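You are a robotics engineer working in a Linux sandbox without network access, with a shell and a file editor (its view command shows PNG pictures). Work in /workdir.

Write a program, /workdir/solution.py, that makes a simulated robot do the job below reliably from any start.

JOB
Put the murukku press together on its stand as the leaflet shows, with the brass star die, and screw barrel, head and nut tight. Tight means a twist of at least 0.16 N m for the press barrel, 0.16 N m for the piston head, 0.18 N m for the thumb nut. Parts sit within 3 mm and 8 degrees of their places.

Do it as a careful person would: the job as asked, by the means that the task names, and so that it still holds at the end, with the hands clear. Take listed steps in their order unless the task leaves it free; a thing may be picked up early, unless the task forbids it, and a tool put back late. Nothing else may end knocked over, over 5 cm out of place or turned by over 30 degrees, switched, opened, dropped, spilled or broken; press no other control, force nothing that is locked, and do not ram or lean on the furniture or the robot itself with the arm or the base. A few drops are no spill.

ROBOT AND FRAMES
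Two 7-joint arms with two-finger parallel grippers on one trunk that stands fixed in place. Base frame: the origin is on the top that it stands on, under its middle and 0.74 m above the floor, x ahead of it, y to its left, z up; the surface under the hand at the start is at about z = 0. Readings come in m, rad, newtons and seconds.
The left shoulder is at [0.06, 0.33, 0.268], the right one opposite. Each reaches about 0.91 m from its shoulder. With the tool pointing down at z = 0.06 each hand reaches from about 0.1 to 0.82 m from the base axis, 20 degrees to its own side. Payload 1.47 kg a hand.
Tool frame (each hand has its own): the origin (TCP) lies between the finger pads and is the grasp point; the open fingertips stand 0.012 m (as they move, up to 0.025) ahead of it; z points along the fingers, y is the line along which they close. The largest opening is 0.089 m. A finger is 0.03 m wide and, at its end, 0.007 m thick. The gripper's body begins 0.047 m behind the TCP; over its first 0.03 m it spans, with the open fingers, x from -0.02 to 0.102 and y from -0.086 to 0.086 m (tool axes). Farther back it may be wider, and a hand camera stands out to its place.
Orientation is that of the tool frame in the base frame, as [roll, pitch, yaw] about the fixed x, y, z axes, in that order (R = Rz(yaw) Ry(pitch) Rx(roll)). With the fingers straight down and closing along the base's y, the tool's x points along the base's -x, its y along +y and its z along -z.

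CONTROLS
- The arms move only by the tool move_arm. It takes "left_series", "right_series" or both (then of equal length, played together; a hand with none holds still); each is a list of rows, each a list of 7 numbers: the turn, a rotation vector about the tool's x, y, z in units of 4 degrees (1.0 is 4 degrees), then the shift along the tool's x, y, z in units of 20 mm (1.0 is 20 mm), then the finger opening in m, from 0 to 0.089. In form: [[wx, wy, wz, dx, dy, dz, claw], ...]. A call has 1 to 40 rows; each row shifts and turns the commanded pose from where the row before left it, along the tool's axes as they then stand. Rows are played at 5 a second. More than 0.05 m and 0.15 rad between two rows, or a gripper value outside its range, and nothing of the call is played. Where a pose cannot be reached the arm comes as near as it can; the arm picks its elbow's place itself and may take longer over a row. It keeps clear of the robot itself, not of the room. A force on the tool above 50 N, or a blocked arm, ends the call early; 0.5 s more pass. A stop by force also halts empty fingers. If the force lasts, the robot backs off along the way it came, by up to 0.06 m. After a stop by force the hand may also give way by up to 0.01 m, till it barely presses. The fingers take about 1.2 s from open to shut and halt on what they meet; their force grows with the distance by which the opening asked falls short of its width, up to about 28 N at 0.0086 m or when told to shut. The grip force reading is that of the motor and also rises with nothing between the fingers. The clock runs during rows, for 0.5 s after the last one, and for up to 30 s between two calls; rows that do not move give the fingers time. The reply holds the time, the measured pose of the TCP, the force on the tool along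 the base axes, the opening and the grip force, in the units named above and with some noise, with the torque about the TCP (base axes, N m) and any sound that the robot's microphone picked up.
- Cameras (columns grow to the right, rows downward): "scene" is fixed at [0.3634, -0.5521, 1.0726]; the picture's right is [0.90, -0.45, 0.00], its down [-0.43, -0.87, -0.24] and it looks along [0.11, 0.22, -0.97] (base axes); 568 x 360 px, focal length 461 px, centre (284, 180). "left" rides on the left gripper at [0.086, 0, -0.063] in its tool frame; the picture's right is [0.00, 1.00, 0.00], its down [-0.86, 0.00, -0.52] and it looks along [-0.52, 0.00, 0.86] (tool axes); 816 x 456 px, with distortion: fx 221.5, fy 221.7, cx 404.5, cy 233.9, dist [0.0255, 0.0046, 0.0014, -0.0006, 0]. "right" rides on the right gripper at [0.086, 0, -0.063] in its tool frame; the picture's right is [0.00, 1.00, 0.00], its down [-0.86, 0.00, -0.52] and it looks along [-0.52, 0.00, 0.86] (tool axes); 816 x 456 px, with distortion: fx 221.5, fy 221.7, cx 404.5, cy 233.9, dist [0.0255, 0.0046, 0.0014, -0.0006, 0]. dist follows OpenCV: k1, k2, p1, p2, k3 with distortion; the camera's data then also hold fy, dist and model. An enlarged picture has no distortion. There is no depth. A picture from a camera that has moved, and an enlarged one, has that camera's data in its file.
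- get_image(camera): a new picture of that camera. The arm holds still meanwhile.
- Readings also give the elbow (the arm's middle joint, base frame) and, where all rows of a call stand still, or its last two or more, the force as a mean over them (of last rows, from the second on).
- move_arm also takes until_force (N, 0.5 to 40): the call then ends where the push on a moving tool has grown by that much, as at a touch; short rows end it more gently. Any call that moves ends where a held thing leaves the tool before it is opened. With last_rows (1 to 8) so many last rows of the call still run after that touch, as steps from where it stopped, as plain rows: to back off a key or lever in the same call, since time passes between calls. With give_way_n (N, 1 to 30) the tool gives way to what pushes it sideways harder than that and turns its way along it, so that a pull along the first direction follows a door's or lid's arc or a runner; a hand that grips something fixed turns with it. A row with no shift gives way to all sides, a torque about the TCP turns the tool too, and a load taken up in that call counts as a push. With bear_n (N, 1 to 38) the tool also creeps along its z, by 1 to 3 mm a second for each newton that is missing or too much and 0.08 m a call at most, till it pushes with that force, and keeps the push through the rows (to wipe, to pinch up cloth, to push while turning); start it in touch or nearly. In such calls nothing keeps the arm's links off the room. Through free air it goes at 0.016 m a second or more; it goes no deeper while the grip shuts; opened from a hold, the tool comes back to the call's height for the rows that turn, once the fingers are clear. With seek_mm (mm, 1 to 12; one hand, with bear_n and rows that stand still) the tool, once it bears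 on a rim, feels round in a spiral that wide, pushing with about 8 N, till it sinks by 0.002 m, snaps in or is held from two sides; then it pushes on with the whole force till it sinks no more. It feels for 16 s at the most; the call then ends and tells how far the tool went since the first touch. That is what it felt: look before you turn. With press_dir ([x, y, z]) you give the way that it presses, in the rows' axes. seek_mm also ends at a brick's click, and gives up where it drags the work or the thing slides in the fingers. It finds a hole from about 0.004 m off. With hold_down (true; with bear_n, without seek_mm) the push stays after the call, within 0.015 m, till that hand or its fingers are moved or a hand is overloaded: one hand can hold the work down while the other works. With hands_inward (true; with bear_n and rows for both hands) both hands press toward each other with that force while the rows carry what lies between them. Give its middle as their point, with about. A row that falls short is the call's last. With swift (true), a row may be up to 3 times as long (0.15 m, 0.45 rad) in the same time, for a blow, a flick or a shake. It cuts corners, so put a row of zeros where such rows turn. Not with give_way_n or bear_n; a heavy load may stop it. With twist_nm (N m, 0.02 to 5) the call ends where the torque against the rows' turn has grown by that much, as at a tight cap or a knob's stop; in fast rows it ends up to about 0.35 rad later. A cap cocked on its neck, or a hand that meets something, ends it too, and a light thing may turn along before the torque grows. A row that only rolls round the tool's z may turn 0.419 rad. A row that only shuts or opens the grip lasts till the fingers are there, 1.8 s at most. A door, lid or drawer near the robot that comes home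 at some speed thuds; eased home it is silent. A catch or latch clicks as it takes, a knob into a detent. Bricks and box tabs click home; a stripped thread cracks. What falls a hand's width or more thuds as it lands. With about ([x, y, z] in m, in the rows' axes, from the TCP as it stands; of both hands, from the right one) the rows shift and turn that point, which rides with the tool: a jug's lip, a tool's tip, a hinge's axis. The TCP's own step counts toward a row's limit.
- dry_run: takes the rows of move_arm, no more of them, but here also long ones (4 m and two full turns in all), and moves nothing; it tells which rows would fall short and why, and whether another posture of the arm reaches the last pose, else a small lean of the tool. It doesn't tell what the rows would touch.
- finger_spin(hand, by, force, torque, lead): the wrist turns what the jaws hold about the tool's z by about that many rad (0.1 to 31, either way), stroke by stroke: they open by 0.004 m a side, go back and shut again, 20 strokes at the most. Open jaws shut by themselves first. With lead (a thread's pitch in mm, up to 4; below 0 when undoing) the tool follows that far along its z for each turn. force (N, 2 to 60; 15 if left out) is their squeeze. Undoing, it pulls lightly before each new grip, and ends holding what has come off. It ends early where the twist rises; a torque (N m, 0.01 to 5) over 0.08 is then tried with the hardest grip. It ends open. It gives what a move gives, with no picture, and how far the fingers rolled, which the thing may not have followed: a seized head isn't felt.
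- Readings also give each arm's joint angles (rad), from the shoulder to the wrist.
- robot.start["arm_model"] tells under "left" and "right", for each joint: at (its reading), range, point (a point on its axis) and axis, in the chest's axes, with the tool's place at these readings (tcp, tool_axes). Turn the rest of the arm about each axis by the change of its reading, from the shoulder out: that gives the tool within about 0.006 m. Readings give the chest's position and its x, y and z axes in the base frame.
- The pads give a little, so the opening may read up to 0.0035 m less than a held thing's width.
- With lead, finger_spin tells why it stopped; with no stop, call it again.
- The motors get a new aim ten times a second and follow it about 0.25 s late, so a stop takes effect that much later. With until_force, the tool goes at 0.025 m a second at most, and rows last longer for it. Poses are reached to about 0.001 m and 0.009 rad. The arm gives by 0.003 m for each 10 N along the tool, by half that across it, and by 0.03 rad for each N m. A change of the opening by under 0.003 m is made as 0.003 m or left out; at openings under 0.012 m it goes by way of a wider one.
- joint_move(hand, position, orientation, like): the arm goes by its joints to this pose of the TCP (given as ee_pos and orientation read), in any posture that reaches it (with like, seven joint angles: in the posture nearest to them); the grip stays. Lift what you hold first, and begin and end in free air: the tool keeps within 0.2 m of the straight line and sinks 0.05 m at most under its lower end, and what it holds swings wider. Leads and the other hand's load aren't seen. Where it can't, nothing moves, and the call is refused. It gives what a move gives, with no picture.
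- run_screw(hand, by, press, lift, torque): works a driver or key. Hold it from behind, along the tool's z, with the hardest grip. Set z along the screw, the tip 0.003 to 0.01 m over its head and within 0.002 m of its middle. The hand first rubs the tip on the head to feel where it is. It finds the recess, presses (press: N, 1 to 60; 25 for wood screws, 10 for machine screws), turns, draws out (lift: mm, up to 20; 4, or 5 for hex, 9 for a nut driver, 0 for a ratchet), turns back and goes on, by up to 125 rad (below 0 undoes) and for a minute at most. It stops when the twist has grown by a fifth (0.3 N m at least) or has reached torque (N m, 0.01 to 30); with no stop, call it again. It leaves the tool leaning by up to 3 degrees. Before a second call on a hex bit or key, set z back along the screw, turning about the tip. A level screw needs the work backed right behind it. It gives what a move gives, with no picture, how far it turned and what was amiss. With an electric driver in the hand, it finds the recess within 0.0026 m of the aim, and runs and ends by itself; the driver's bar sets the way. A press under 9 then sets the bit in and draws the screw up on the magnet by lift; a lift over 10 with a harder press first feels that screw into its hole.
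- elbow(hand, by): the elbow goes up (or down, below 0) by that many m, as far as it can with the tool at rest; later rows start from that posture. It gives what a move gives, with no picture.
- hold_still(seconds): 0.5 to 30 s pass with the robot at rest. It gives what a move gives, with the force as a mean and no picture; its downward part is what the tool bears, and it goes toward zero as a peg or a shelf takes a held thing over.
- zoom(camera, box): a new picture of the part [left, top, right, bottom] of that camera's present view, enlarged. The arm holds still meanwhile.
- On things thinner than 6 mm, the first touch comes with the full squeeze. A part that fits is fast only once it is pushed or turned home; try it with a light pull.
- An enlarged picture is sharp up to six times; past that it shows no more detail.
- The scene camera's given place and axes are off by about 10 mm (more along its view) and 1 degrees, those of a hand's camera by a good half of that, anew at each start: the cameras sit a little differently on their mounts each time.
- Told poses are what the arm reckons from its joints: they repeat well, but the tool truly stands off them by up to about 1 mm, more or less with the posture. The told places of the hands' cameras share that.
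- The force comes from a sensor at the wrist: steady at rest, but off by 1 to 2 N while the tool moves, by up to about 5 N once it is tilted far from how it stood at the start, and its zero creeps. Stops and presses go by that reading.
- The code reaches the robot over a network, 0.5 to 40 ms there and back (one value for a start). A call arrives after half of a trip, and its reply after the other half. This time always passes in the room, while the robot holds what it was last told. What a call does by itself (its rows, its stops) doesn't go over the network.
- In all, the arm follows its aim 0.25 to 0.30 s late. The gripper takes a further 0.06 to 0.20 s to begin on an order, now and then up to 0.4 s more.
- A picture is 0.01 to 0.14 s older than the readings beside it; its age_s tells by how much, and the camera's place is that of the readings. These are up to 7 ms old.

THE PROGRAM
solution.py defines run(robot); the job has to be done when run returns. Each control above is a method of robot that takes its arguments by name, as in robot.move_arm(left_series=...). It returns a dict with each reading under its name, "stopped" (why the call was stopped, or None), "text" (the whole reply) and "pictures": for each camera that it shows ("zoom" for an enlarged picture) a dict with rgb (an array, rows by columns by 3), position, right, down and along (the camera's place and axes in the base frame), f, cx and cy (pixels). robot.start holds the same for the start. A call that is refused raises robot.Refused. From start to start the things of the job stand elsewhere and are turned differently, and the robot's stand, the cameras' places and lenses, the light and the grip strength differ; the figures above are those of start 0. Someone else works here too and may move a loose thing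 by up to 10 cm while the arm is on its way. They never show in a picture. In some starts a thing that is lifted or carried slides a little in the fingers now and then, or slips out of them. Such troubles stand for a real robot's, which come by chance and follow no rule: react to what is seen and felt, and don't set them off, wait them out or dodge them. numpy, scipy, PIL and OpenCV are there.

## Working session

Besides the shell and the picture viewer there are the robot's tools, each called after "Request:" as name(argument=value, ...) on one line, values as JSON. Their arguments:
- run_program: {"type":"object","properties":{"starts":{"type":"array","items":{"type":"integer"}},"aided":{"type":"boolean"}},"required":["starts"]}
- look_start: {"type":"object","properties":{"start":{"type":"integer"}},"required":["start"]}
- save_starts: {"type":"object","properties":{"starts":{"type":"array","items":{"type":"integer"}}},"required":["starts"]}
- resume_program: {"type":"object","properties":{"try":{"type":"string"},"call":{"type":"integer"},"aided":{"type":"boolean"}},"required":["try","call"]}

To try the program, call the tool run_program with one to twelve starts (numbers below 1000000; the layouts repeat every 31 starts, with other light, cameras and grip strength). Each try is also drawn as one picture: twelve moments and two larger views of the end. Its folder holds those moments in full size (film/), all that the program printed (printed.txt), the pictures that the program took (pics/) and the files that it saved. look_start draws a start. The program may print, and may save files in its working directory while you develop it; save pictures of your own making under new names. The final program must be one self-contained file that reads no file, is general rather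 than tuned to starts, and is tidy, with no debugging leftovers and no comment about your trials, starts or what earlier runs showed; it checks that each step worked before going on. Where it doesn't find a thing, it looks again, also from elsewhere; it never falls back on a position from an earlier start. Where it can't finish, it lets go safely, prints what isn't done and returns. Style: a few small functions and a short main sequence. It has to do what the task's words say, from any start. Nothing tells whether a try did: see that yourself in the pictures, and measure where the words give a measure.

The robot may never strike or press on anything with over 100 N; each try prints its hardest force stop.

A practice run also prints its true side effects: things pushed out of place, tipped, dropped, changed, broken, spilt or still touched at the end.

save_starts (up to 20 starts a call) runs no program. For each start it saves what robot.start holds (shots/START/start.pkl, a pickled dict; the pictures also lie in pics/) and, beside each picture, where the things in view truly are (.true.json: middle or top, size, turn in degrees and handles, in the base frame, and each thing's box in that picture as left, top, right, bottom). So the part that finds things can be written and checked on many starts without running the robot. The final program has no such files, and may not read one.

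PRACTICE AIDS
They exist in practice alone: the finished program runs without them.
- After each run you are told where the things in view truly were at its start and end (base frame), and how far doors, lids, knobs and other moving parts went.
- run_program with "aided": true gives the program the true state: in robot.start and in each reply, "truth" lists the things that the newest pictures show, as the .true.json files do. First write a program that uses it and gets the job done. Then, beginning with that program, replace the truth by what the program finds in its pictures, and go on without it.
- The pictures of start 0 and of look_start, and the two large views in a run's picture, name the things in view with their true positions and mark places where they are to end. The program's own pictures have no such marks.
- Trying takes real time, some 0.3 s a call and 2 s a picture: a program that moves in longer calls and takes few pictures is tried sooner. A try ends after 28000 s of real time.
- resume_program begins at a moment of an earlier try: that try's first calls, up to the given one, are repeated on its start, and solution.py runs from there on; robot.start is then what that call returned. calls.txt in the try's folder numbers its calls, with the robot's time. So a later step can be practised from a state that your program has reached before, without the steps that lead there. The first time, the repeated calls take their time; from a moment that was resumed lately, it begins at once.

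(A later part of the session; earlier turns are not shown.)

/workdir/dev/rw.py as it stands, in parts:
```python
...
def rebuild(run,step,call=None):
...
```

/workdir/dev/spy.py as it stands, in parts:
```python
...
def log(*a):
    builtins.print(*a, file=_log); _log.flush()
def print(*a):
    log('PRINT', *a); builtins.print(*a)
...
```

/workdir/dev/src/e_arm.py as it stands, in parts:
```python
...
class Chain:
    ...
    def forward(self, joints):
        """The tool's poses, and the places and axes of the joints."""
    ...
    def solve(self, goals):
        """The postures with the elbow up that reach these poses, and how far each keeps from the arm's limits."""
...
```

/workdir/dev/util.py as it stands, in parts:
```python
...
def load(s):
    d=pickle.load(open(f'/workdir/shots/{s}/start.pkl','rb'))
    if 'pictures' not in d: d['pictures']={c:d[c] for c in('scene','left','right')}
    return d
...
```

```bash
cd /workdir; cat dev/src/j_build.py dev/src/k_main.py
```

```text
# ---------------------------------------------------------------- working at the press

PALM = 0.0446
HOPS = np.vstack([circle(1.2 * MM * count, count=max(1, 6 * count)) for count in range(4)])

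# The height of each part's foot: where it meets the press if it is off the axis, where it first rests, and at home.
HEIGHTS = {"ring": (0.022, 0.017, 0.017), "star die": (0.040, 0.0365, 0.020), "barrel": (0.033, 0.029, 0.0226),
           "head": (0.1176, 0.042, 0.035), "crank": (0.166, 0.151, 0.142), "washer": (0.166, 0.156, 0.154),
           "nut": (0.166, 0.163, 0.157)}


def sweep(world, arm, tool, opening, rise, ignoring=()):
    """The longest clockwise run of poses that a hand can take round the press, at this pose and above it."""
    axis = pose(world.axis)
    frames = [axis @ pose(axes=turn(-yaw * Z)) @ inverse(axis) @ tool for yaw in YAWS]
    points = world.obstacles(but=[arm.load, world.stack[0], *ignoring])
    out = np.linalg.norm((points - world.axis)[:, :2], axis=1)
    points, hand = points[(out > 0.032) & (out < 0.35)], gripper_boxes(opening)
    fine = world.reaches(arm, frames) & world.reaches(arm, [shifted(frame, rise * Z) for frame in frames])
    fine = [ok and world.clearance([frame], hand, points) > 6 * MM for frame, ok in zip(frames, fine)]
    runs = [list(run) for ok, run in itertools.groupby(range(2 * len(fine)), lambda i: fine[i % len(fine)]) if ok]
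    return [frames[index % len(frames)] for index in max(runs, key=len, default=[])[:len(frames) - 3]]


def builders(world):
    """The arms that can work over the stand from above; failing that, the nearer one."""
    tool = from_above(world.axis + 0.07 * Z, 0)
    able = [arm for arm in world.arms if len(sweep(world, arm, tool, 0.05, 0.19, world.located())) > 8]
    return able or [min(world.arms, key=lambda arm: np.linalg.norm(arm.chain.shoulder - world.axis))]


def middle_first(frames):
    return [frames[index] for index in sorted(range(len(frames)), key=lambda i: abs(i - len(frames) / 2 + 0.5))]


def go_over_press(world, arm, tools, rise):
    """Goes to a pose this far above the first of the tool poses that can be reached; returns that one."""
    for tool in unlike(enumerate(tools), lambda tool: tool, 8):
        if try_travel(world, arm, shifted(tool, rise * Z), [tool]):
            return tool
    raise NoRoom(f"the {arm.side} hand cannot get over the press")


def choose_plan(world, thing, failed):
    """The arm to take a thing with, and whether that can put it straight onto the press."""
    for direct, arms in ((True, builders(world)), (False, world.arms)):
        costs = {arm: next(grasps_for(world, arm, thing, direct), [math.inf])[0] for arm in arms
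                 if (arm, direct) not in failed}
        for arm in costs:
            costs[arm] += 4 * max(np.linalg.norm((place - arm.chain.shoulder)[:2]) - 0.58 for place in
                                  (thing.centre, world.axis if direct else thing.centre, arm.chain.shoulder + 0.58 * X))
        if min(costs.values(), default=math.inf) < math.inf:
            return min(costs, key=costs.get), direct
    return None, False


def fetch(world, thing):
    """Gets a part into a hand that can put it onto the press; first sets it upright or nearer, if need be."""
    failed, seen_by = set(), None
    for _ in range(14):
        if thing.pose is None:
            search(world, thing)
        arm, direct = choose_plan(world, thing, failed)
        if arm is None and seen_by:
            break
        arm = arm or best_viewer(world, thing.centre, 0.14)
        if direct and world.gauged_by is not arm:
            gauge_stack(world, arm)
        if seen_by is not arm:
            seen_by = arm if inspect(world, arm, thing) else None
            if seen_by is None and thing.pose is not None:
                failed.add((arm, direct))
        elif not pick(world, arm, thing, direct):
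            failed.add((arm, direct))
        elif direct:
            return arm
        else:
            put_down(world, arm)
            failed, seen_by = set(), None
    raise Trouble(f"the {thing.name} is out of reach")


def check_press(world, arm):
    """Makes sure, just before a part goes down, that the press is where it was measured."""
    thing = arm.load
    thing.pose = arm.pose @ arm.grasp.hold
    stand = world.stack[0]
    frame, match = fit(stand, stand.pose, [arm.zoom(stand.centre, 0.085)], RESTING, others=world.located(but=[stand]))
    if match < 0.35 or gap(frame, stand.pose) > 3.5 * MM:
        world.gauged_by = None
        raise Trouble("the stand has been moved")


def carry_to_press(world, thing, order=middle_first):
    """Fetches a part and holds it upright just over the press; gives the arm and the part's pose at first rest."""
    arm, (rim, rest, _) = fetch(world, thing), HEIGHTS[thing.name]
    rise = rim - rest + 0.02
    tools = sweep(world, arm, pose(world.axis + rest * Z) @ inverse(arm.grasp.hold), arm.grasp.opening, rise)
    frame = go_over_press(world, arm, order(tools), rise) @ arm.grasp.hold
    check_press(world, arm)
    look_in_hand(arm)
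    arm.go(shifted(frame, rise * Z) @ inverse(arm.grasp.hold))
    return arm, frame


def foot_height(arm):
    return (arm.pose @ arm.grasp.hold)[2, 3]


def touch_rim(arm, frame):
    """Learns how high the load sits in the fingers by setting it on the rim, just beside its place."""
    rim, rest, _ = HEIGHTS[arm.load.name]
    tool = shifted(frame, (rim - rest) * Z + 0.005 * arm.aim[:3, 1]) @ inverse(arm.grasp.hold)
    arm.go(shifted(tool, 0.02 * Z))
    touched = arm.feel(shifted(tool, -0.008 * Z), 3)
    sag = foot_height(arm) - rim
    if not touched or abs(sag) > 8 * MM:
        raise Trouble(f"the {arm.load.name} sits askew in the fingers")
    arm.grasp.hold = inverse(arm.pose) @ shifted(arm.pose @ arm.grasp.hold, -sag * Z)


def seat(arm, frame):
    """Lowers the load to its first rest, hopping round that place for as long as it stands on the rim."""
    rim, rest, home = HEIGHTS[arm.load.name]
    touch_rim(arm, frame)
    tool = frame @ inverse(arm.grasp.hold)
    for hop in HOPS:
        raised = shifted(arm.aim, 3 * MM * Z)
        arm.go(raised, shifted(tool, hop + (raised[2, 3] - tool[2, 3]) * Z))
        arm.feel(shifted(tool, hop + (max(home, rest - 0.01) - rest - 0.004) * Z), 3)
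        if not arm.holds(arm.grasp.width):
            raise Trouble(f"the {arm.load.name} has slipped")
        if foot_height(arm) < rest + min(3 * MM, (rim - rest) / 2):
            return
    raise Trouble(f"the {arm.load.name} does not go into its place")


def leave_on_press(world, arm):
    thing = arm.load
    let_go(arm)
    thing.pose = pose(world.axis + HEIGHTS[thing.name][2] * Z, turn(bearing(thing.pose[:3, 0]) * Z))
    world.stack.append(thing)


def mount(world, thing):
    """Puts a part onto the press and lets go of it."""
    arm, frame = carry_to_press(world, thing)
    seat(arm, frame)
    leave_on_press(world, arm)


def feel_top(world, expected):
    """The height at which the shut fingertips touch the press on its axis."""
    arm = world.gauged_by
    arm.claw, tip = SHUT, finger_tip(SHUT)
    tools = sweep(world, arm, from_above(world.axis + (expected + tip) * Z, 0), SHUT, 0.03)
    tool = go_over_press(world, arm, sorted(tools, key=arm.off), 0.03)
    arm.go(shifted(tool, 0.017 * Z))
    arm.feel(shifted(tool, -0.008 * Z), 3)
    height = arm.pose[2, 3] - tip
    arm.go(shifted(tool, 0.04 * Z), stride=0.02)
    return height


def drop_die(world, die):
    """Lets the die fall into the ring from the ring's rim, and feels whether it lies flat in there."""
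    if die not in world.stack:
        arm, frame = carry_to_press(world, die)
        arm.feel(shifted(frame, -0.006 * Z) @ inverse(arm.grasp.hold), 3)
        leave_on_press(world, arm)
    above = feel_top(world, die.top) - die.top
    if above < -3 * MM:
        world.stack.remove(die)
        die.lose()
    if abs(above) > 3 * MM:
        raise Trouble("the die does not lie in the ring")


def key_crank(world, crank):
    """Sets the crank on the square and turns it, bearing lightly, till it drops home."""
    def knob_away(tools):
        arm = world.gauged_by
        helper = unit((world.other(arm).chain.shoulder - world.axis) * (1, 1, 0))
        return sorted(tools[:-7] or tools[:1], key=lambda tool: (tool @ arm.grasp.hold)[:3, 0] @ turn(0.8 * Z) @ helper)
    arm, frame = carry_to_press(world, crank, knob_away)
    seat(arm, frame)
    for angle in (1.75, -1.75, 1.75):
        if foot_height(arm) > HEIGHTS["crank"][2] + 3 * MM:
            arm.roll(angle, 0.05, wait=3, bear_n=4, twist_nm=0.06)
            arm.roll(0, wait=10, bear_n=6)
    if foot_height(arm) > HEIGHTS["crank"][2] + 3 * MM:
        raise Trouble("the crank does not drop onto the square")
    leave_on_press(world, arm)


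# ---------------------------------------------------------------- screwing

PITCHES = {"barrel": 2 * MM, "head": 2 * MM, "nut": MM}


def come_to_turn(world, height, opening, rise):
    """Brings the hand over the press, wound back for a stroke; gives the arm, its pose lower down, and the stroke."""
    arm, step = world.gauged_by, YAWS[1]
    arm.claw = opening
    tools = sweep(world, arm, from_above(world.axis + height * Z, 0), opening, rise)
    start = go_over_press(world, arm, middle_first(tools), rise)
    here = next(index for index, tool in enumerate(tools) if tool is start)
    back, ahead = (next((count for count in range(len(way), 0, -2) if arm.can_go([start] + way[:count])), 0)
                   for way in (tools[:here][::-1], tools[here + 1:]))
    if back + ahead < 2:
        raise NoRoom(f"the {arm.side} hand has no room to turn")
    arm.roll(-back * step, wait=1)
    return arm, tools[here - back], (back + ahead) * step


def wind_back(arm, start, opening):
    """Opens the fingers and rolls them back to the pose at which a stroke starts."""
    arm.grip(opening)
    angle = (bearing(start[:3, 0]) - bearing(arm.aim[:3, 0]) + 0.1) % (2 * math.pi) - 0.1
    arm.go(start @ pose(axes=turn(angle * Z)))
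    arm.roll(-angle, wait=1)


def run_down(world, thing):
    """Turns a part down its thread, stroke by stroke, till it bottoms."""
    (_, rest, home), (_, waist, width, depth) = HEIGHTS[thing.name], thing.waists[0]
    pitch, opening = PITCHES[thing.name], width + 0.012
    arm, start, stroke = come_to_turn(world, rest + waist - depth + finger_tip(width), opening, 0.04)
    if arm.feel(start, 6, 3 * MM):
        raise Trouble(f"the fingers do not get round the {thing.name}")
    turned, stops = 0.0, 0
    while stops < 2 and turned < (rest - home) / pitch + 3:
        if not arm.shut_on(width):
            raise Trouble(f"the {thing.name} is not on the press")
        before = bearing(arm.pose[:3, 0])
        stopped = arm.roll(stroke, 0.16, wait=3, bear_n=4, twist_nm=0.08)
        angle = (before - bearing(arm.pose[:3, 0]) + 0.1) % (2 * math.pi) - 0.1
        turned, stops = turned + angle / (2 * math.pi), stops + 1 if stopped else 0
        wind_back(arm, shifted(start, -min(turned * pitch, rest - home) * Z), opening)
    arm.go(shifted(arm.aim, 0.04 * Z), stride=0.02)


def twist_home(arm, start, stroke, opening, angle, twist, **options):
    """Turns on, by this angle at the most, till the twist has been met twice; tells whether it has."""
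    met = 0
    for _ in range(math.ceil(angle / min(stroke, 1.5)) + 2):
        arm.grip(SHUT)
        if options:
            arm.roll(0, wait=10, **options)
        met += arm.roll(min(stroke, 1.5), 0.04, wait=2, twist_nm=twist, **options)
        wind_back(arm, start, opening)
        if met == 2:
            break
    return met == 2


def tighten_under_palm(world, thing):
    """Tightens a part while the palm bears on it, so that the ring cannot turn on the stand."""
    opening = thing.waists[0][2] + 0.008
    arm, start, stroke = come_to_turn(world, thing.top - PALM, opening, 0.08)
    arm.feel(shifted(start, 0.012 * Z), 6, 3 * MM)
    arm.feel(shifted(start, -0.005 * Z), 3)
    above, start = arm.pose[2, 3] - start[2, 3], shifted(start, (arm.pose[2, 3] - start[2, 3] + MM) * Z)
    tight = abs(above) < 3 * MM and any(twist_home(arm, start, stroke, opening, 2.5, 0.24, bear_n=push) for push in (14, 22))
    arm.go(shifted(arm.aim, 0.08 * Z), stride=0.02)
    return tight


def screw_tight(world, thing):
    if world.gauged_by is None:
        gauge_stack(world, builders(world)[0])
    run_down(world, thing)
    if not (tighten_nut if thing.name == "nut" else tighten_under_palm)(world, thing):
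        raise Trouble(f"the {thing.name} does not come tight")


def blocking_poses(world, helper):
    """Poses in which shut fingers stand in the path of the crank's knob, each with the knob's way to them."""
    builder, knob, options = world.other(helper), bearing(world.things["crank"].pose[:3, 0]), []
    for yaw, pitch in itertools.product(YAWS, np.radians((-80, -65, -50, 65, 80))):
        axes = turn(yaw * Z) @ turn(pitch * Y) @ DOWN
        out = -unit(axes[:, 2] * (1, 1, 0))
        tool = pose(world.axis + 0.053 * out + 0.165 * Z - finger_tip(SHUT) * axes[:, 2], axes)
        way = (knob - bearing(out)) % math.tau
        crowding = 1 + out @ unit((builder.chain.shoulder - world.axis) * (1, 1, 0))
        options.append((tool, way, 0.08 * way + 0.5 * crowding + abs(abs(pitch) - 1.2) + 0.3 * (pitch > 0)))
    options = list(itertools.compress(options, reachable(world, helper, [option[0] for option in options])))
    points, hand = world.obstacles(), gripper_boxes(SHUT)

    def extra(option):
        return 0 if world.clearance([backed(option[0], back) for back in (0, 0.03, STANDOFF)], hand, points) > 0.01 else None
    return unlike(best_first(options, [option[2] for option in options], extra), lambda option: option[0], 8)


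def stop_steadying(world, helper):
    helper.steadying = False
    make_way(world, helper, helper.aim)
    helper.go(backed(helper.aim, STANDOFF), stride=0.015)


def tighten_nut(world, nut):
    """Tightens the nut while the other hand blocks the crank, so that the press cannot turn along."""
    if abs(feel_top(world, nut.top) - nut.top) > 2.5 * MM:
        return False
    (_, waist, width, depth), helper = nut.waists[0], world.other(world.gauged_by)
    height, opening = nut.pose[2, 3] + waist - depth + finger_tip(width), width + 0.012
    gauge_stack(world, world.gauged_by)
    for tool, way, _ in blocking_poses(world, helper):
        helper.claw = SHUT
        if try_travel(world, helper, backed(tool, STANDOFF), [tool]):
            helper.steadying = True
            try:
                if helper.feel(tool, 3, 3 * MM):
                    continue
                arm, start, stroke = come_to_turn(world, height, opening, 0.04)
                tight = not arm.feel(start, 6, 3 * MM) and any(
                    twist_home(arm, start, stroke, opening, way + 1.5, twist) for twist in (0.25, 0.21))
                arm.go(shifted(arm.aim, 0.04 * Z), stride=0.02)
                return tight
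            except NoRoom:
                continue
            finally:
                stop_steadying(world, helper)
    return False


# ---------------------------------------------------------------- the job

STEPS = [(mount, "ring", "ring in the stand"), (drop_die, "star die", "star die in the ring"),
         (mount, "barrel", "barrel in the ring"), (screw_tight, "barrel", "barrel tight"),
         (mount, "head", "head on the barrel"), (screw_tight, "head", "head tight"),
         (key_crank, "crank", "crank on the square"), (mount, "washer", "washer on the stud"),
         (mount, "nut", "nut on the stud"), (screw_tight, "nut", "nut tight")]


def recover(world):
    """Leaves both hands empty and in free air: what is still held is put down, what is gone is noted as lost."""
    for arm in world.arms:
        arm.aim = arm.pose
        if arm.load:
            arm.grip(SHUT)
            arm.load.pose = arm.pose @ arm.grasp.hold
            if arm.width > 3 * MM:
                if np.linalg.norm((arm.load.pose[:3, 3] - world.axis)[:2]) < 0.02:
                    arm.go(shifted(arm.aim, (HEIGHTS[arm.load.name][0] + 0.02 - foot_height(arm)) * Z), stride=0.01)
                put_down(world, arm)
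            else:
                arm.load.lose()
                arm.load = None
        if not arm.waiting:
            arm.grip(min(OPEN, arm.width + 0.012) if arm.claw == SHUT else arm.claw)
            arm.move(backed(arm.aim, 0.05), stride=0.015)


def persist(world, action, *arguments, tries=6):
    """Tries an action several times; tells whether it has worked."""
    for _ in range(tries):
        try:
            action(world, *arguments)
            return True
        except Trouble as trouble:
            print(f"Setback: {trouble}.")
            if action is not recover and not persist(world, recover, tries=3):
                break
    return False


def withdraw(world):
    for arm in world.arms:
        make_way(world, arm, arm.aim)


def run(robot):
    world, steps = World(robot), list(STEPS)
    if persist(world, get_bearings, robot, tries=2) and persist(world, survey, tries=3):
        while steps and persist(world, steps[0][0], world.things[steps[0][1]]):
            steps.pop(0)
        persist(world, withdraw, tries=2)
    print("Not done: " + ", ".join(step[2] for step in steps) if steps else "The press is put together and tight.")
```

```bash
cd /workdir; cat dev/spy.py dev/x5.py dev/lg.sh dev/sm.sh dev/build.py; ls runs | tail -20; cat dev/mock.py dev/t14.py dev/rw.py
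```

```text
# ---- development harness
import builtins, time as _time, pickle as _pickle
np.set_printoptions(precision=4, suppress=True, linewidth=200)
_log = open('log.txt', 'w')
def log(*a):
    builtins.print(*a, file=_log); _log.flush()
def print(*a):
    log('PRINT', *a); builtins.print(*a)
NAMES = {'stand':'press stand','ring':'die ring','star die':'star die','barrel':'press barrel','head':'piston head','crank':'crank','washer':'washer','nut':'thumb nut','steel die':'sev die','copper die':'ribbon die','leaflet':'murukku press leaflet'}
TRUTH = {}
class Spy:
    def __init__(s, robot):
        s._r, s.start, s.Refused, s.n = robot, robot.start, robot.Refused, 0
        s.pics = 0; s.last = 'right'
        for t in robot.start.get('truth', []): TRUTH[t['name']] = t
    def __getattr__(s, name):
        def call(**k):
            t0 = _time.time(); s.n += 1
            try: r = getattr(s._r, name)(**k)
            except s._r.Refused as e:
                log('  #%d %s REFUSED %s' % (s.n, name, e)); raise
            for t in r.get('truth', []): TRUTH[t['name']] = t
            side = k.get('hand') or k.get('camera') or ('left' if 'left_series' in k else 'right' if 'right_series' in k else None)
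            opts = {a.replace('left_series', 'n').replace('right_series', 'n'): (len(b) if 'series' in a else np.round(b, 4).tolist() if isinstance(b, (float, list)) else b) for a, b in k.items() if a not in ('hand', 'camera')}
            extra = [l for l in r['text'].split('\n') if l and not l.startswith(('left_', 'right_', 'chest', 'time', 'truth'))]
            if name in ('zoom', 'get_image'):
                s.pics += 1; log('  #%d %s %s pic%d' % (s.n, name, side, s.pics))
            elif name == 'dry_run':
                if 'would fall short' in r['text']: log('  #%d dry %s %.300s' % (s.n, side, r['text'].replace('\n', ' ')))
            else:
                side = side or getattr(s, 'last', 'right'); s.last = side
                o = r[side + '_orientation']; R = Rotation.from_euler('xyz', o).as_matrix()
                log('  #%d %s %s %s t=%.0f p=%s tilt=%.1f yaw=%.0f f=%s tq=%s w=%.4f g=%.0f q=%s %s' % (s.n, name[:6], side[0], opts, r['time'], np.array(r[side + '_ee_pos']), np.degrees(np.arccos(min(1, -R[2, 2]))), np.degrees(np.arctan2(-R[1, 1] * 0 - R[0, 1], R[1, 1])), np.round(r[side + '_ft_force'], 1), np.round(r[side + '_torque'], 2), r[side + '_gripper_width'], r[side + '_gripper_force'], np.round(r[side + '_joint angles'], 1), ' | '.join(e for e in extra if 'joints allow' not in e).replace('the force on the tool changed by as much as was asked','FORCE')[:700]))
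            return r
        return call
def tell(*names):
    for n in names:
        t = TRUTH.get(NAMES.get(n, n))
        if t: log('   TRUTH', n, t['centre'], 'yaw', t['yaw'], 'tilt', t['tilt'], t['foot_top_z'], {k: v for k, v in t.items() if k not in ('name', 'centre', 'yaw', 'tilt', 'foot_top_z', 'size', 'box')} or '')

SHOTS = []; TAG = ['']
def _wrap(name):
    plain = getattr(Arm, name)
    def call(self, *a):
        view = plain(self, *a)
        SHOTS.append(dict(n=self.robot.n, kind='zoom' if name == 'zoom' else self.side, side=self.side, tag=TAG[0], pose=self.pose, width=self.width, args=a[:2], error=self.eye.error,
                          load=self.load and self.load.name, hold=self.grasp and self.grasp.hold, truth={k: dict(v) for k, v in TRUTH.items()}))
        _pickle.dump(SHOTS, open('shots.pkl', 'wb'))
        return view
    setattr(Arm, name, call)
_wrap('zoom'); _wrap('look')
def tagged(*names):
    for name in names:
        def wrapper(*a, _f=globals()[name], _n=name, **k):
            old = TAG[0]; TAG[0] = ' '.join([_n] + [x.name for x in a if isinstance(x, Thing)]); log('>', TAG[0], *[x.side for x in a if isinstance(x, Arm)])
            try: return _f(*a, **k)
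            except Trouble as e: log('< TROUBLE in', TAG[0], ':', e); raise
            finally: TAG[0] = old
        globals()[name] = wrapper

import copy as _copy, os as _os, traceback as _tb
RESUME = None
def _truth(thing):
    t = TRUTH.get(NAMES.get(thing.name, ''))
    return 'true %s tilt %s yaw %s' % (t['centre'], t['tilt'], t['yaw']) if t else ''
def _after(name, show):
    f = globals()[name]
    def w(*a, **k):
        r = f(*a, **k); log('  =', name, show(r, *a)); return r
    globals()[name] = w
def _where(thing): return 'lost' if thing.pose is None else '%s tilt %.1f' % (thing.centre, tilt_of(thing.pose))
_after('identify', lambda r, w, t, *a: '%s %s %s %s' % (t.name, r, _where(t), _truth(t)))
_after('inspect', lambda r, w, a, t: '%s %s %s %s' % (t.name, r, _where(t), _truth(t)))
_after('gauge_stack', lambda r, w, a: '%s stand %s %s | %s' % (w.axis, w.stack[0].pose[:2, 3], _truth(w.stack[0]), _truth(w.stack[-1])))
_after('choose_plan', lambda r, w, t, f: '%s %s %s' % (t.name, r[0] and r[0].side, r[1]))
_after('look_in_hand', lambda r, a: '%s %s slid %s %s %s' % (a.load.name, r, change(a.load.pose, a.pose @ a.grasp.hold), apply(a.pose @ a.grasp.hold, a.load.middle), _truth(a.load)))
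_after('feel_top', lambda r, w, e: '%.4f expected %.4f' % (r, e))
_after('foot_height', lambda r, a: '%.4f' % r)
_after('fit_mounting', lambda r, e, *a: '%.2f %s' % (r, change(np.eye(4), e.error)))
_fit = fit
def fit(thing, start, views, *a, **k):
    r = _fit(thing, start, views, *a, **k)
    import sys
    who = sys._getframe(1).f_code.co_name
    if who in ('last_look', 'look_in_hand', 'check_press', 'fit_stack'): log('    fit', who, thing.name, '%.2f' % r[1], change(start, r[0]))
    return r
tagged('survey', 'calibrate', 'inspect', 'search', 'gauge_stack', 'pick', 'put_down', 'look_in_hand', 'check_press', 'last_look', 'seat', 'feel_top', 'run_down', 'tighten_under_palm', 'tighten_nut', 'stop_steadying', 'recover', 'withdraw')
def _state(world):
    return dict(things={n: (t.pose, t.missed_at) for n, t in world.things.items()}, stack=[t.name for t in world.stack], gauged=world.gauged_by and world.gauged_by.side,
                boards=[b.pose for b in world.boards], leaflet=world.leaflet.pose, walls=world.walls, bare=world.bare, truth=TRUTH,
                arms=[dict(aim=a.aim, claw=a.claw, posts=a.posts, eye=vars(a.eye)) for a in world.arms])
def _restore(world, s):
    for n, (p, m) in s['things'].items(): world.things[n].pose, world.things[n].missed_at = p, m
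    world.stack = [world.things[n] for n in s['stack']]; world.gauged_by = next((a for a in world.arms if a.side == s['gauged']), None)
    for b, p in zip(world.boards, s['boards']): b.pose = p
    world.leaflet.pose, world.walls, world.bare = s['leaflet'], s['walls'], s['bare']; TRUTH.update(s['truth'])
    for a, d in zip(world.arms, s['arms']): a.aim, a.claw, a.posts = d['aim'], d['claw'], d['posts']; vars(a.eye).update(d['eye'])
_persist, _run, CK = persist, run, {}
def persist(world, action, *a, **k):
    robot = world.arms[0].robot
    if action.__name__ != 'wrapper' and a and isinstance(a[0], Thing):
        step = [i for i, s in enumerate(STEPS) if s[0] is action and s[1] == a[0].name][0]
        log('==== STEP', step, STEPS[step][2], 'call', robot.n, 'real %.0f cpu %.0f' % (_time.time() - T0, _time.process_time()))
        CK[step] = (robot.n, _copy.deepcopy(_state(world))); _pickle.dump(CK, open('ck.pkl', 'wb'))
    return _persist(world, action, *a, **k)
def run(robot):
    global T0
    T0 = _time.time(); robot = Spy(robot)
    try:
        if not RESUME:
            _pickle.dump({k: v for k, v in robot.start.items()}, open('start.pkl', 'wb')); _run(robot)
        else:
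            d, first, last = RESUME; robot.n, s = _pickle.load(open(d + '/ck.pkl', 'rb'))[first]
            robot.start = _pickle.load(open(d + '/start.pkl', 'rb')); _pickle.dump(robot.start, open('start.pkl', 'wb'))
            world = World(robot); r = robot.hold_still(seconds=0.5)
            for a in world.arms: a.read(r)
            _restore(world, s)
            for action, name, _ in STEPS[first:last]:
                if not persist(world, action, world.things[name]): print('FAILED', name); break
            else:
                if last >= len(STEPS): persist(world, withdraw, tries=2)
    except Exception:
        log(_tb.format_exc()); builtins.print(_tb.format_exc()[-600:])
    log('END real %.0f cpu %.0f' % (_time.time() - T0, _time.process_time()))
#!/bin/bash
# usage: lg.sh run [from-pattern] [to-pattern] [width] ; full call lines
sed -n "/${2:-.}/,/${3:-^END}/p" /workdir/runs/$1/log.txt | sed 's/ q=\[[^]]*\]//; s/; the commanded pose.*//; s/move_a /mv /; s/  */ /g; s/{.n.: /{/; s/stopped in row \([0-9]*\) ([a-z]* hand):/row\1/; s/ tilt=0.[0-9]//; s/\[ /[/g' | tr -d "'" | grep -v -e ' zoom ' -e ' get_image ' | cut -c1-${4:-220}
#!/bin/bash
# usage: sm.sh run [from] [to] [width]; summary lines only
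/workdir/dev/lg.sh "$1" "$2" "$3" ${4:-170} | grep -v -e '^ #' -e '^> '
import sys,glob,os
# usage: build.py letters [extra files...]
letters=sys.argv[1]
out=''.join(open(f).read() for f in sorted(glob.glob('/workdir/dev/src/*.py')) if letters=='all' or os.path.basename(f)[0] in letters)
for f in sys.argv[2:]: out+=open('/workdir/dev/'+f).read()
compile(out,'solution.py','exec')
open('/workdir/solution.py','w').write(out); print(len(out.split('\n')),'lines')
025_start25
025_start26
025_start29
025_start3
025_start6
025_start8
026_start1
026_start2
026_start28
026_start3
027_start2
027_start28
027_start3
028_start28
029_start0
029_start1
029_start13
029_start18
029_start2
029_start3
"""Kinematic stand-in for the robot: no physics, no pictures."""
from util import *
class Mock:
    class Refused(Exception): pass
    def __init__(s, g, start):
        s.g=g; s.start=load(start); s.t=0; s.calls=0; s.pics=0; s.dry=0; s.dryfail=0
        R=g['Rotation']; chest=g['pose'](s.start['chest position'],np.transpose(s.start['chest axes']))
        s.ch={k:g['Chain'](s.start['arm_model'][k],chest) for k in('left','right')}
        s.P={k:g['pose'](s.start[k+'_ee_pos'],R.from_euler('xyz',s.start[k+'_orientation']).as_matrix()) for k in s.ch}
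        s.q={k:np.array(s.start[k+'_joint angles']) for k in s.ch}; s.w={k:0.089 for k in s.ch}
        s.mount={k:g['inverse'](s.P[k])@g['pose'](p['position'],np.c_[p['right'],p['down'],p['along']]) for k,p in s.start['pictures'].items() if k in s.ch}
        s.held={}; s.track=[]
    def ik(s,side,q,G):
        g=s.g; ch=s.ch[side]; q=q.copy()
        for _ in range(30):
            F,pv,ax=ch.forward(q[None]); F,pv,ax=F[0],pv[0],ax[0]
            m=np.r_[G[:3,3]-F[:3,3],0.2*g['turn_vector'](G[:3,:3]@F[:3,:3].T)]
            if np.linalg.norm(m)<2e-4: return q,True
            J=np.c_[np.cross(ax,F[:3,3]-pv),0.2*ax]; W=J*np.array([1,1,.2,1,.5,1,1])[:,None]
            st=W@np.linalg.solve(J.T@W+2e-4*np.eye(6),m)
            N=np.eye(7)-W@np.linalg.solve(J.T@W+2e-4*np.eye(6),J.T)
            q=np.clip(q+st/max(1,abs(st).max()/.4)+N@(np.array([0,0,-.15,0,0,0,0])*q),ch.limits[:,0]+.02,ch.limits[:,1]-.02)
        return q,np.linalg.norm(m)<2e-3
    def body(s,side,q,P):
        pv=s.ch[side].forward(q[None])[1][0]
        return np.vstack([np.linspace(pv[1],pv[3],6),np.linspace(pv[3],pv[5],6),np.linspace(P[:3,3],s.g['apply'](P,[0,0,-.3]),6)])
    def sim(s,side,rows,long=False):
        g=s.g; P=s.P[side].copy(); q=s.q[side]; why=None; o='left' if side=='right' else 'right'; B=s.body(o,s.q[o],s.P[o]); path=[]
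        if not 1<=len(rows)<=40: raise s.Refused('rows %d'%len(rows))
        for i,r in enumerate(rows):
            w=np.radians(4)*np.array(r[:3]); d=0.02*np.array(r[3:6])
            if not long and (np.linalg.norm(d)>.05 or (np.linalg.norm(w)>.15 and (np.linalg.norm(w[:2])>1e-3 or abs(w[2])>.419))): raise s.Refused('long row')
            n=int(max(1,np.ceil(np.linalg.norm(d)/.05),np.ceil(np.linalg.norm(w)/.3)))
            for k in range(1,n+1):
                Q=P@g['pose'](d*k/n,g['turn'](w*k/n)); q,ok=s.ik(side,q,Q)
                if not ok: why=why or 'limits row %d q=%s'%(i,q.round(1))
                A=s.body(side,q,Q)
                if np.linalg.norm(A[:,None]-B,axis=2).min()<0.06: why=why or 'other arm'
                path.append((Q,q))
            P=Q
        return P,q,why,path
    def reply(s,**k):
        r=dict(stopped=None,text='',time=s.t,pictures={})
        for a in s.ch:
            r.update({a+'_ee_pos':s.P[a][:3,3].copy(),a+'_orientation':s.g['Rotation'].from_matrix(s.P[a][:3,:3]).as_euler('xyz'),a+'_joint angles':s.q[a],a+'_gripper_width':s.w[a],a+'_gripper_force':0,a+'_ft_force':np.zeros(3),a+'_torque':np.zeros(3)})
        r.update(k); s.calls+=1; return r
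    def move_arm(s,**k):
        side='left' if 'left_series' in k else 'right'; rows=k[side+'_series']
        P,q,why,path=s.sim(side,rows)
        if why: print('   MOCK falls short',side,why,P[:3,3])
        s.track+=[(side,)+p for p in path]
        s.P[side],s.q[side]=P,q; s.w[side]=max(rows[-1][6],s.held.get(side,0)); s.t+=.2*len(rows)+.5
        return s.reply()
    def dry_run(s,**k):
        side='left' if 'left_series' in k else 'right'; why=s.sim(side,k[side+'_series'],True)[2]; s.dry+=1; s.dryfail+=bool(why)
        return s.reply(text='would fall short '+why if why else 'ok')
    def hold_still(s,seconds): s.t+=seconds; return s.reply()
    def pic(s,camera):
        p=dict(s.start['pictures'][camera]); s.pics+=1; p['rgb']=p['rgb'][:8,:8]; p.pop('dist',0)
        if camera in s.ch:
            C=s.P[camera]@s.mount[camera]; p.update(position=C[:3,3],right=C[:3,0],down=C[:3,1],along=C[:3,2])
        return p
    def get_image(s,camera): return s.reply(pictures={camera:s.pic(camera)})
    def zoom(s,camera,box): return s.reply(pictures={'zoom':s.pic(camera)})
"""Planning check of the whole job on the kinematic mock, perception replaced by truth."""
from mock import *
import time, traceback
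def trial(s,verbose=False):
    g=src('abcdefghijk'); G=type('G',(),g); pose,turn,Z,X,Y,apply=g['pose'],g['turn'],g['Z'],g['X'],g['Y'],g['apply']
    T=true(s); robot=Mock(g,s); out=[]
    for d in glob.glob('/workdir/runs/02[35]_start%d'%s): T=dict(pickle.load(open(d+'/shots.pkl','rb'))[-1]['truth'],**T)
    def tp(thing):
        t=T[NAMES[thing.name]]; R=turn(np.radians(t['yaw'])*Z)@turn(np.radians(t['tilt'])*X)
        f=pose(t['centre'],R)@pose(-thing.middle); low=apply(f,thing.corners)[:,2].min()
        if t['tilt']<3 or low<0: f[2,3]+=min((h-low for h in g['LEVELS']),key=abs)
        return f
    def identify(world,thing,*a):
        if NAMES[thing.name] in T: thing.pose=tp(thing); return True
    def spot(world,*a): world.stack[0].pose=tp(world.stack[0]); return True
    def map_table(world,views):
        for b,n in zip(world.boards,('die board','crank board')): b.pose=pose(T[n]['centre'][:2]+[0],turn(np.radians(T[n]['yaw'])*Z)) if n in T else None
        world.bare=world.on_bench(apply(world.leaflet.pose,g['box'](np.arange(-.55,.55,.01),np.arange(-.42,-.1,.01),[0])))
    g.update(identify=identify,spot_stand=spot,map_table=map_table,settle=lambda th,st,v,o:(st,1.0),fit=lambda th,st,*a,**k:(st,1.0),fit_mounting=lambda *a:1.0,fit_stack=lambda w,v:(w.stack[0].pose[:3,3].copy(),)*2)
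    A=g['Arm']; bp=g['best_place']; g['best_place']=lambda v,m,f,st,an:(f[0],1) if st==0 else bp(v,m,f,st,an)
    def feel(self,goal,force=4,stride=.001):
        if stride==0.003: force=6
        if force!=6: goal=g['shifted'](goal,{4:0.004 if sys._getframe(1).f_code.co_name=='seat' else .012,3:0.007}[force]*Z)
        self.move(goal,stride=.01); return force!=6
    def shut_on(self,width): self.claw=0.0; robot.held[self.side]=width; self.grip(0); return True
    grip0=A.grip
    def grip(self,claw):
        if claw>0: robot.held[self.side]=0
        grip0(self,claw)
    roll0=A.roll
    def roll(self,angle,step=.41,wait=0,**o):
        roll0(self,angle,step,wait,**o); return 'twist_nm' in o
    A.feel,A.shut_on,A.grip,A.roll=feel,shut_on,grip,roll
    def wrap(name,show):
        f=g[name]
        def w(*a,**k):
            r=f(*a,**k); out.append(show(r,*a))
            if verbose: print(out[-1])
            return r
        g[name]=w
    wrap('pick',lambda r,w,a,t,d:'%s%s%s%s'%(t.name[:2],a.side[0].upper(),'' if d else '*','(%.0f)'%np.degrees(g['slant'](a.aim)) if r else '!'))
    wrap('come_to_turn',lambda r,*a:'s%.1f'%r[2]); wrap('stop_steadying',lambda r,w,h:'help(%.0f%s)'%(np.degrees(g['slant'](h.aim)),'u' if h.aim[2,0]>0 else 'd'))
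    g['print']=lambda *a:out.append('['+a[0]+']') if 'put together' not in a[0] else None
    if HOOK: HOOK(g,robot)
    t0=time.time()
    try: g['run'](robot)
    except Exception: traceback.print_exc()
    print(s,' '.join(out),'t=%.0f calls %d pics %d dry %d/%d cpu %.0f'%(robot.t,robot.calls,robot.pics,robot.dryfail,robot.dry,time.time()-t0),flush=True)
HOOK=None
if __name__=='__main__':
  for s in map(int,sys.argv[1:]): trial(s)
"""Rebuilds a world from a run's checkpoint on the mock."""
from mock import *
import re
def rebuild(run,step,call=None):
    g=src('abcdefghijk'); d='/workdir/runs/'+run; s=pickle.load(open(d+'/ck.pkl','rb'))[step][1]
    import mock; mock.load=lambda _:pickle.load(open(d+'/start.pkl','rb'))
    robot=Mock(g,0); world=g['World'](robot)
    for n,(p,m) in s['things'].items(): world.things[n].pose,world.things[n].missed_at=p,m
    world.stack=[world.things[n] for n in s['stack']]; world.gauged_by=next((a for a in world.arms if a.side==s['gauged']),None)
    for b,p in zip(world.boards,s['boards']): b.pose=p
    world.leaflet.pose,world.walls,world.bare=s['leaflet'],s['walls'],s['bare']
    for a,e in zip(world.arms,s['arms']):
        a.aim,a.claw,a.posts=e['aim'],e['claw'],e['posts']; vars(a.eye).update(e['eye']); robot.P[a.side]=a.aim; robot.q[a.side]=a.chain.solve(a.aim[None])[0][0]
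    for l in open(d+'/log.txt'):
        m=re.match(r' +#(\d+) move_a (.) .* p=\[([^]]*)\].* w=(\S+) .*q=\[([^]]*)\]',l)
        if m and call and int(m[1])<=call:
            a=world.arms[m[2]=='r']; q=np.array(m[5].split(),float); P=a.chain.forward(q[None])[0][0]; P[:3,3]=np.array(m[3].split(),float)
            robot.P[a.side]=a.aim=P; robot.q[a.side]=q; robot.w[a.side]=a.claw=float(m[4])
    for a in world.arms: a.read(robot.reply())
    return g,world,robot
```

```bash
cd /workdir; cat dev/util.py; cat > dev/t23.py <<'E'
from rw import *
for run in sys.argv[1:]:
    g,w,r=rebuild(run,min(pickle.load(open('/workdir/runs/'+run+'/ck.pkl','rb'))))
    Q={'l':[], 'r':[]}
    for l in open('/workdir/runs/'+run+'/log.txt'):
        m=re.match(r' +#(\d+) move_a (.) .* p=\[([^]]*)\].* w=(\S+) .*q=\[([^]]*)\]',l)
        if m: Q[m[2]].append(np.array(m[5].split(),float))
    for k,q in Q.items():
        if not q: continue
        ch=w.arms[k=='r'].chain; q=np.array(q); F,pv,_=ch.forward(q); q2,room=ch.solve(F); pv2=ch.forward(q2)[1]
        d=np.linalg.norm(pv[:,3]-pv2[:,3],axis=1)
        print(run,k,len(q),'elbow dev pct50/90/max',np.percentile(d,[50,90,100]).round(2),'q3 range',q[:,2].min(),q[:,2].max(),'min elbow z %.2f'%pv[:,3,2].min(), 'dq7 max %.1f'%abs(q[:,6]-q2[:,6]).max())
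print(ch.limits)
E
cd dev; python t23.py 029_start0 029_start1 029_start13 029_start18 029_start2 029_start3 027_start28 027_start2
```

```text
import json,pickle,numpy as np,cv2,sys,os
from PIL import Image
sys.path.insert(0,'/workdir/dev')
np.set_printoptions(precision=4,suppress=True,linewidth=160)
def load(s):
    d=pickle.load(open(f'/workdir/shots/{s}/start.pkl','rb'))
    if 'pictures' not in d: d['pictures']={c:d[c] for c in('scene','left','right')}
    return d
def true(s):
    T={}
    for ss in {s,s%31,s%31+31}:
      for c in ['scene','left','right']:
        f=f'/workdir/shots/{ss}/pics/000_{c}.true.json'
        if os.path.exists(f):
            for t in json.load(open(f))['things']: T[t['name']]=t
    return T
def proj(pic,P):
    d=np.asarray(P)-pic['position']; z=d@pic['along']
    x=(d@pic['right'])/z; y=(d@pic['down'])/z
    if 'dist' in pic:
        k1,k2,p1,p2,_=pic['dist']; r=x*x+y*y; g=1+k1*r+k2*r*r
        x,y=x*g+2*p1*x*y+p2*(r+2*x*x),y*g+p1*(r+2*y*y)+2*p2*x*y
    return np.stack([pic['cx']+pic['f']*x,pic['cy']+pic.get('fy',pic['f'])*y],-1)
def loadpic(path):
    d=json.load(open(path.replace('.png','.json')))
    d={k:(np.array(v) if isinstance(v,list) else v) for k,v in d.items()}
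    d['rgb']=np.array(Image.open(path).convert('RGB')); return d
def grid(ims,cols,out,maxw=1900):
    w=max(i.shape[1] for i in ims);h=max(i.shape[0] for i in ims); rows=-(-len(ims)//cols)
    M=np.zeros((h*rows,w*cols,3),np.uint8)
    for k,i in enumerate(ims):
        if i.ndim==2: i=np.dstack([i]*3)
        M[(k//cols)*h:(k//cols)*h+i.shape[0],(k%cols)*w:(k%cols)*w+i.shape[1]]=i
    if M.shape[1]>maxw: M=cv2.resize(M,(maxw,int(M.shape[0]*maxw/M.shape[1])),interpolation=cv2.INTER_AREA)
    Image.fromarray(M).save(out)
import glob
def src(files='abcd'):
    g={}
    for f in sorted(glob.glob('/workdir/dev/src/*.py')):
        if os.path.basename(f)[0] in files: exec(compile(open(f).read(),f,'exec'),g)
    return g
def draw(g,view,thing,frame,im=None,col=(0,255,0)):
    if im is None: im=view.rgb.copy()
    for c,P,uv,n in g['outline'](view,thing,frame):
        for u,v in uv:
            if abs(u)<5000 and abs(v)<5000: cv2.circle(im,(int(round(u)),int(round(v))),1,col,-1)
    return im

def run_views(g,run,want=None):
    """Views of a run, rebuilt from its saved pictures; the eyes carry the last calibration."""
    d=glob.glob('/workdir/runs/'+run)[0]; S=pickle.load(open(d+'/shots.pkl','rb'))
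    eyes={c:g['Eye'](loadpic(d+'/pics/000_%s.png'%c)) for c in('left','right')}
    files={k:sorted((f for f in glob.glob(d+'/pics/*_%s.png'%k) if '/000_' not in f),key=lambda f:int(os.path.basename(f).split('_')[0])) for k in('zoom','left','right')}
    for sh in S:
        sh['file']=files[sh['kind']].pop(0)
        if want and not want(sh): continue
        p=loadpic(sh['file'])
        sh['view']=g['View'](p,eyes[sh['side']],[g['apply'](sh['pose'],1.03*k) for k in g['gripper_corners'](sh['width'])[:7]])
    for sh in S: eyes[sh['side']].error=sh['error']
    return S,eyes
NAMES = {'stand':'press stand','ring':'die ring','star die':'star die','barrel':'press barrel','head':'piston head','crank':'crank','washer':'washer','nut':'thumb nut','steel die':'sev die','copper die':'ribbon die','leaflet':'murukku press leaflet'}
029_start0 l 10 elbow dev pct50/90/max [0.02 0.04 0.09] q3 range -0.4 0.4 min elbow z 0.41 dq7 max 0.3
029_start0 r 348 elbow dev pct50/90/max [0.04 0.07 0.29] q3 range -1.3 1.7 min elbow z 0.41 dq7 max 0.8
029_start1 l 77 elbow dev pct50/90/max [0.14 0.16 0.22] q3 range -2.2 1.2 min elbow z 0.38 dq7 max 0.7
029_start1 r 1 elbow dev pct50/90/max [0.03 0.03 0.03] q3 range 0.1 0.1 min elbow z 0.55 dq7 max 0.1
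029_start13 l 116 elbow dev pct50/90/max [0.01 0.06 0.22] q3 range -0.2 1.1 min elbow z 0.42 dq7 max 0.6
029_start13 r 127 elbow dev pct50/90/max [0.01 0.07 0.2 ] q3 range -0.5 0.9 min elbow z 0.43 dq7 max 0.6
029_start18 l 140 elbow dev pct50/90/max [0.21 0.25 0.36] q3 range -1.9 0.5 min elbow z 0.31 dq7 max 1.0
029_start18 r 2 elbow dev pct50/90/max [0.12 0.2  0.22] q3 range 0.1 0.5 min elbow z 0.51 dq7 max 0.9
029_start2 l 66 elbow dev pct50/90/max [0.02 0.07 0.18] q3 range -0.7 0.8 min elbow z 0.47 dq7 max 0.7
029_start2 r 69 elbow dev pct50/90/max [0.04 0.06 0.3 ] q3 range -0.4 1.2 min elbow z 0.42 dq7 max 0.8
029_start3 l 27 elbow dev pct50/90/max [0.14 0.2  0.29] q3 range -2.2 0.5 min elbow z 0.41 dq7 max 0.8
029_start3 r 2 elbow dev pct50/90/max [0.09 0.16 0.18] q3 range 0.0 0.5 min elbow z 0.52 dq7 max 0.7
027_start28 l 25 elbow dev pct50/90/max [0.09 0.19 0.22] q3 range 0.1 2.9 min elbow z 0.42 dq7 max 1.1
027_start28 r 251 elbow dev pct50/90/max [0.01 0.08 0.32] q3 range -1.2 1.4 min elbow z 0.39 dq7 max 0.8
027_start2 l 160 elbow dev pct50/90/max [0.1  0.32 0.33] q3 range -2.0 0.9 min elbow z 0.39 dq7 max 0.9
027_start2 r 198 elbow dev pct50/90/max [0.05 0.13 0.3 ] q3 range -0.4 1.2 min elbow z 0.42 dq7 max 0.8
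[[-3.0543  3.0543]
 [-2.0246  2.0595]
 [-3.0543  3.0543]
 [-0.0524  3.1591]
 [-3.0543  3.0543]
 [-1.6581  3.1067]
 [-3.0543  3.0543]]
```

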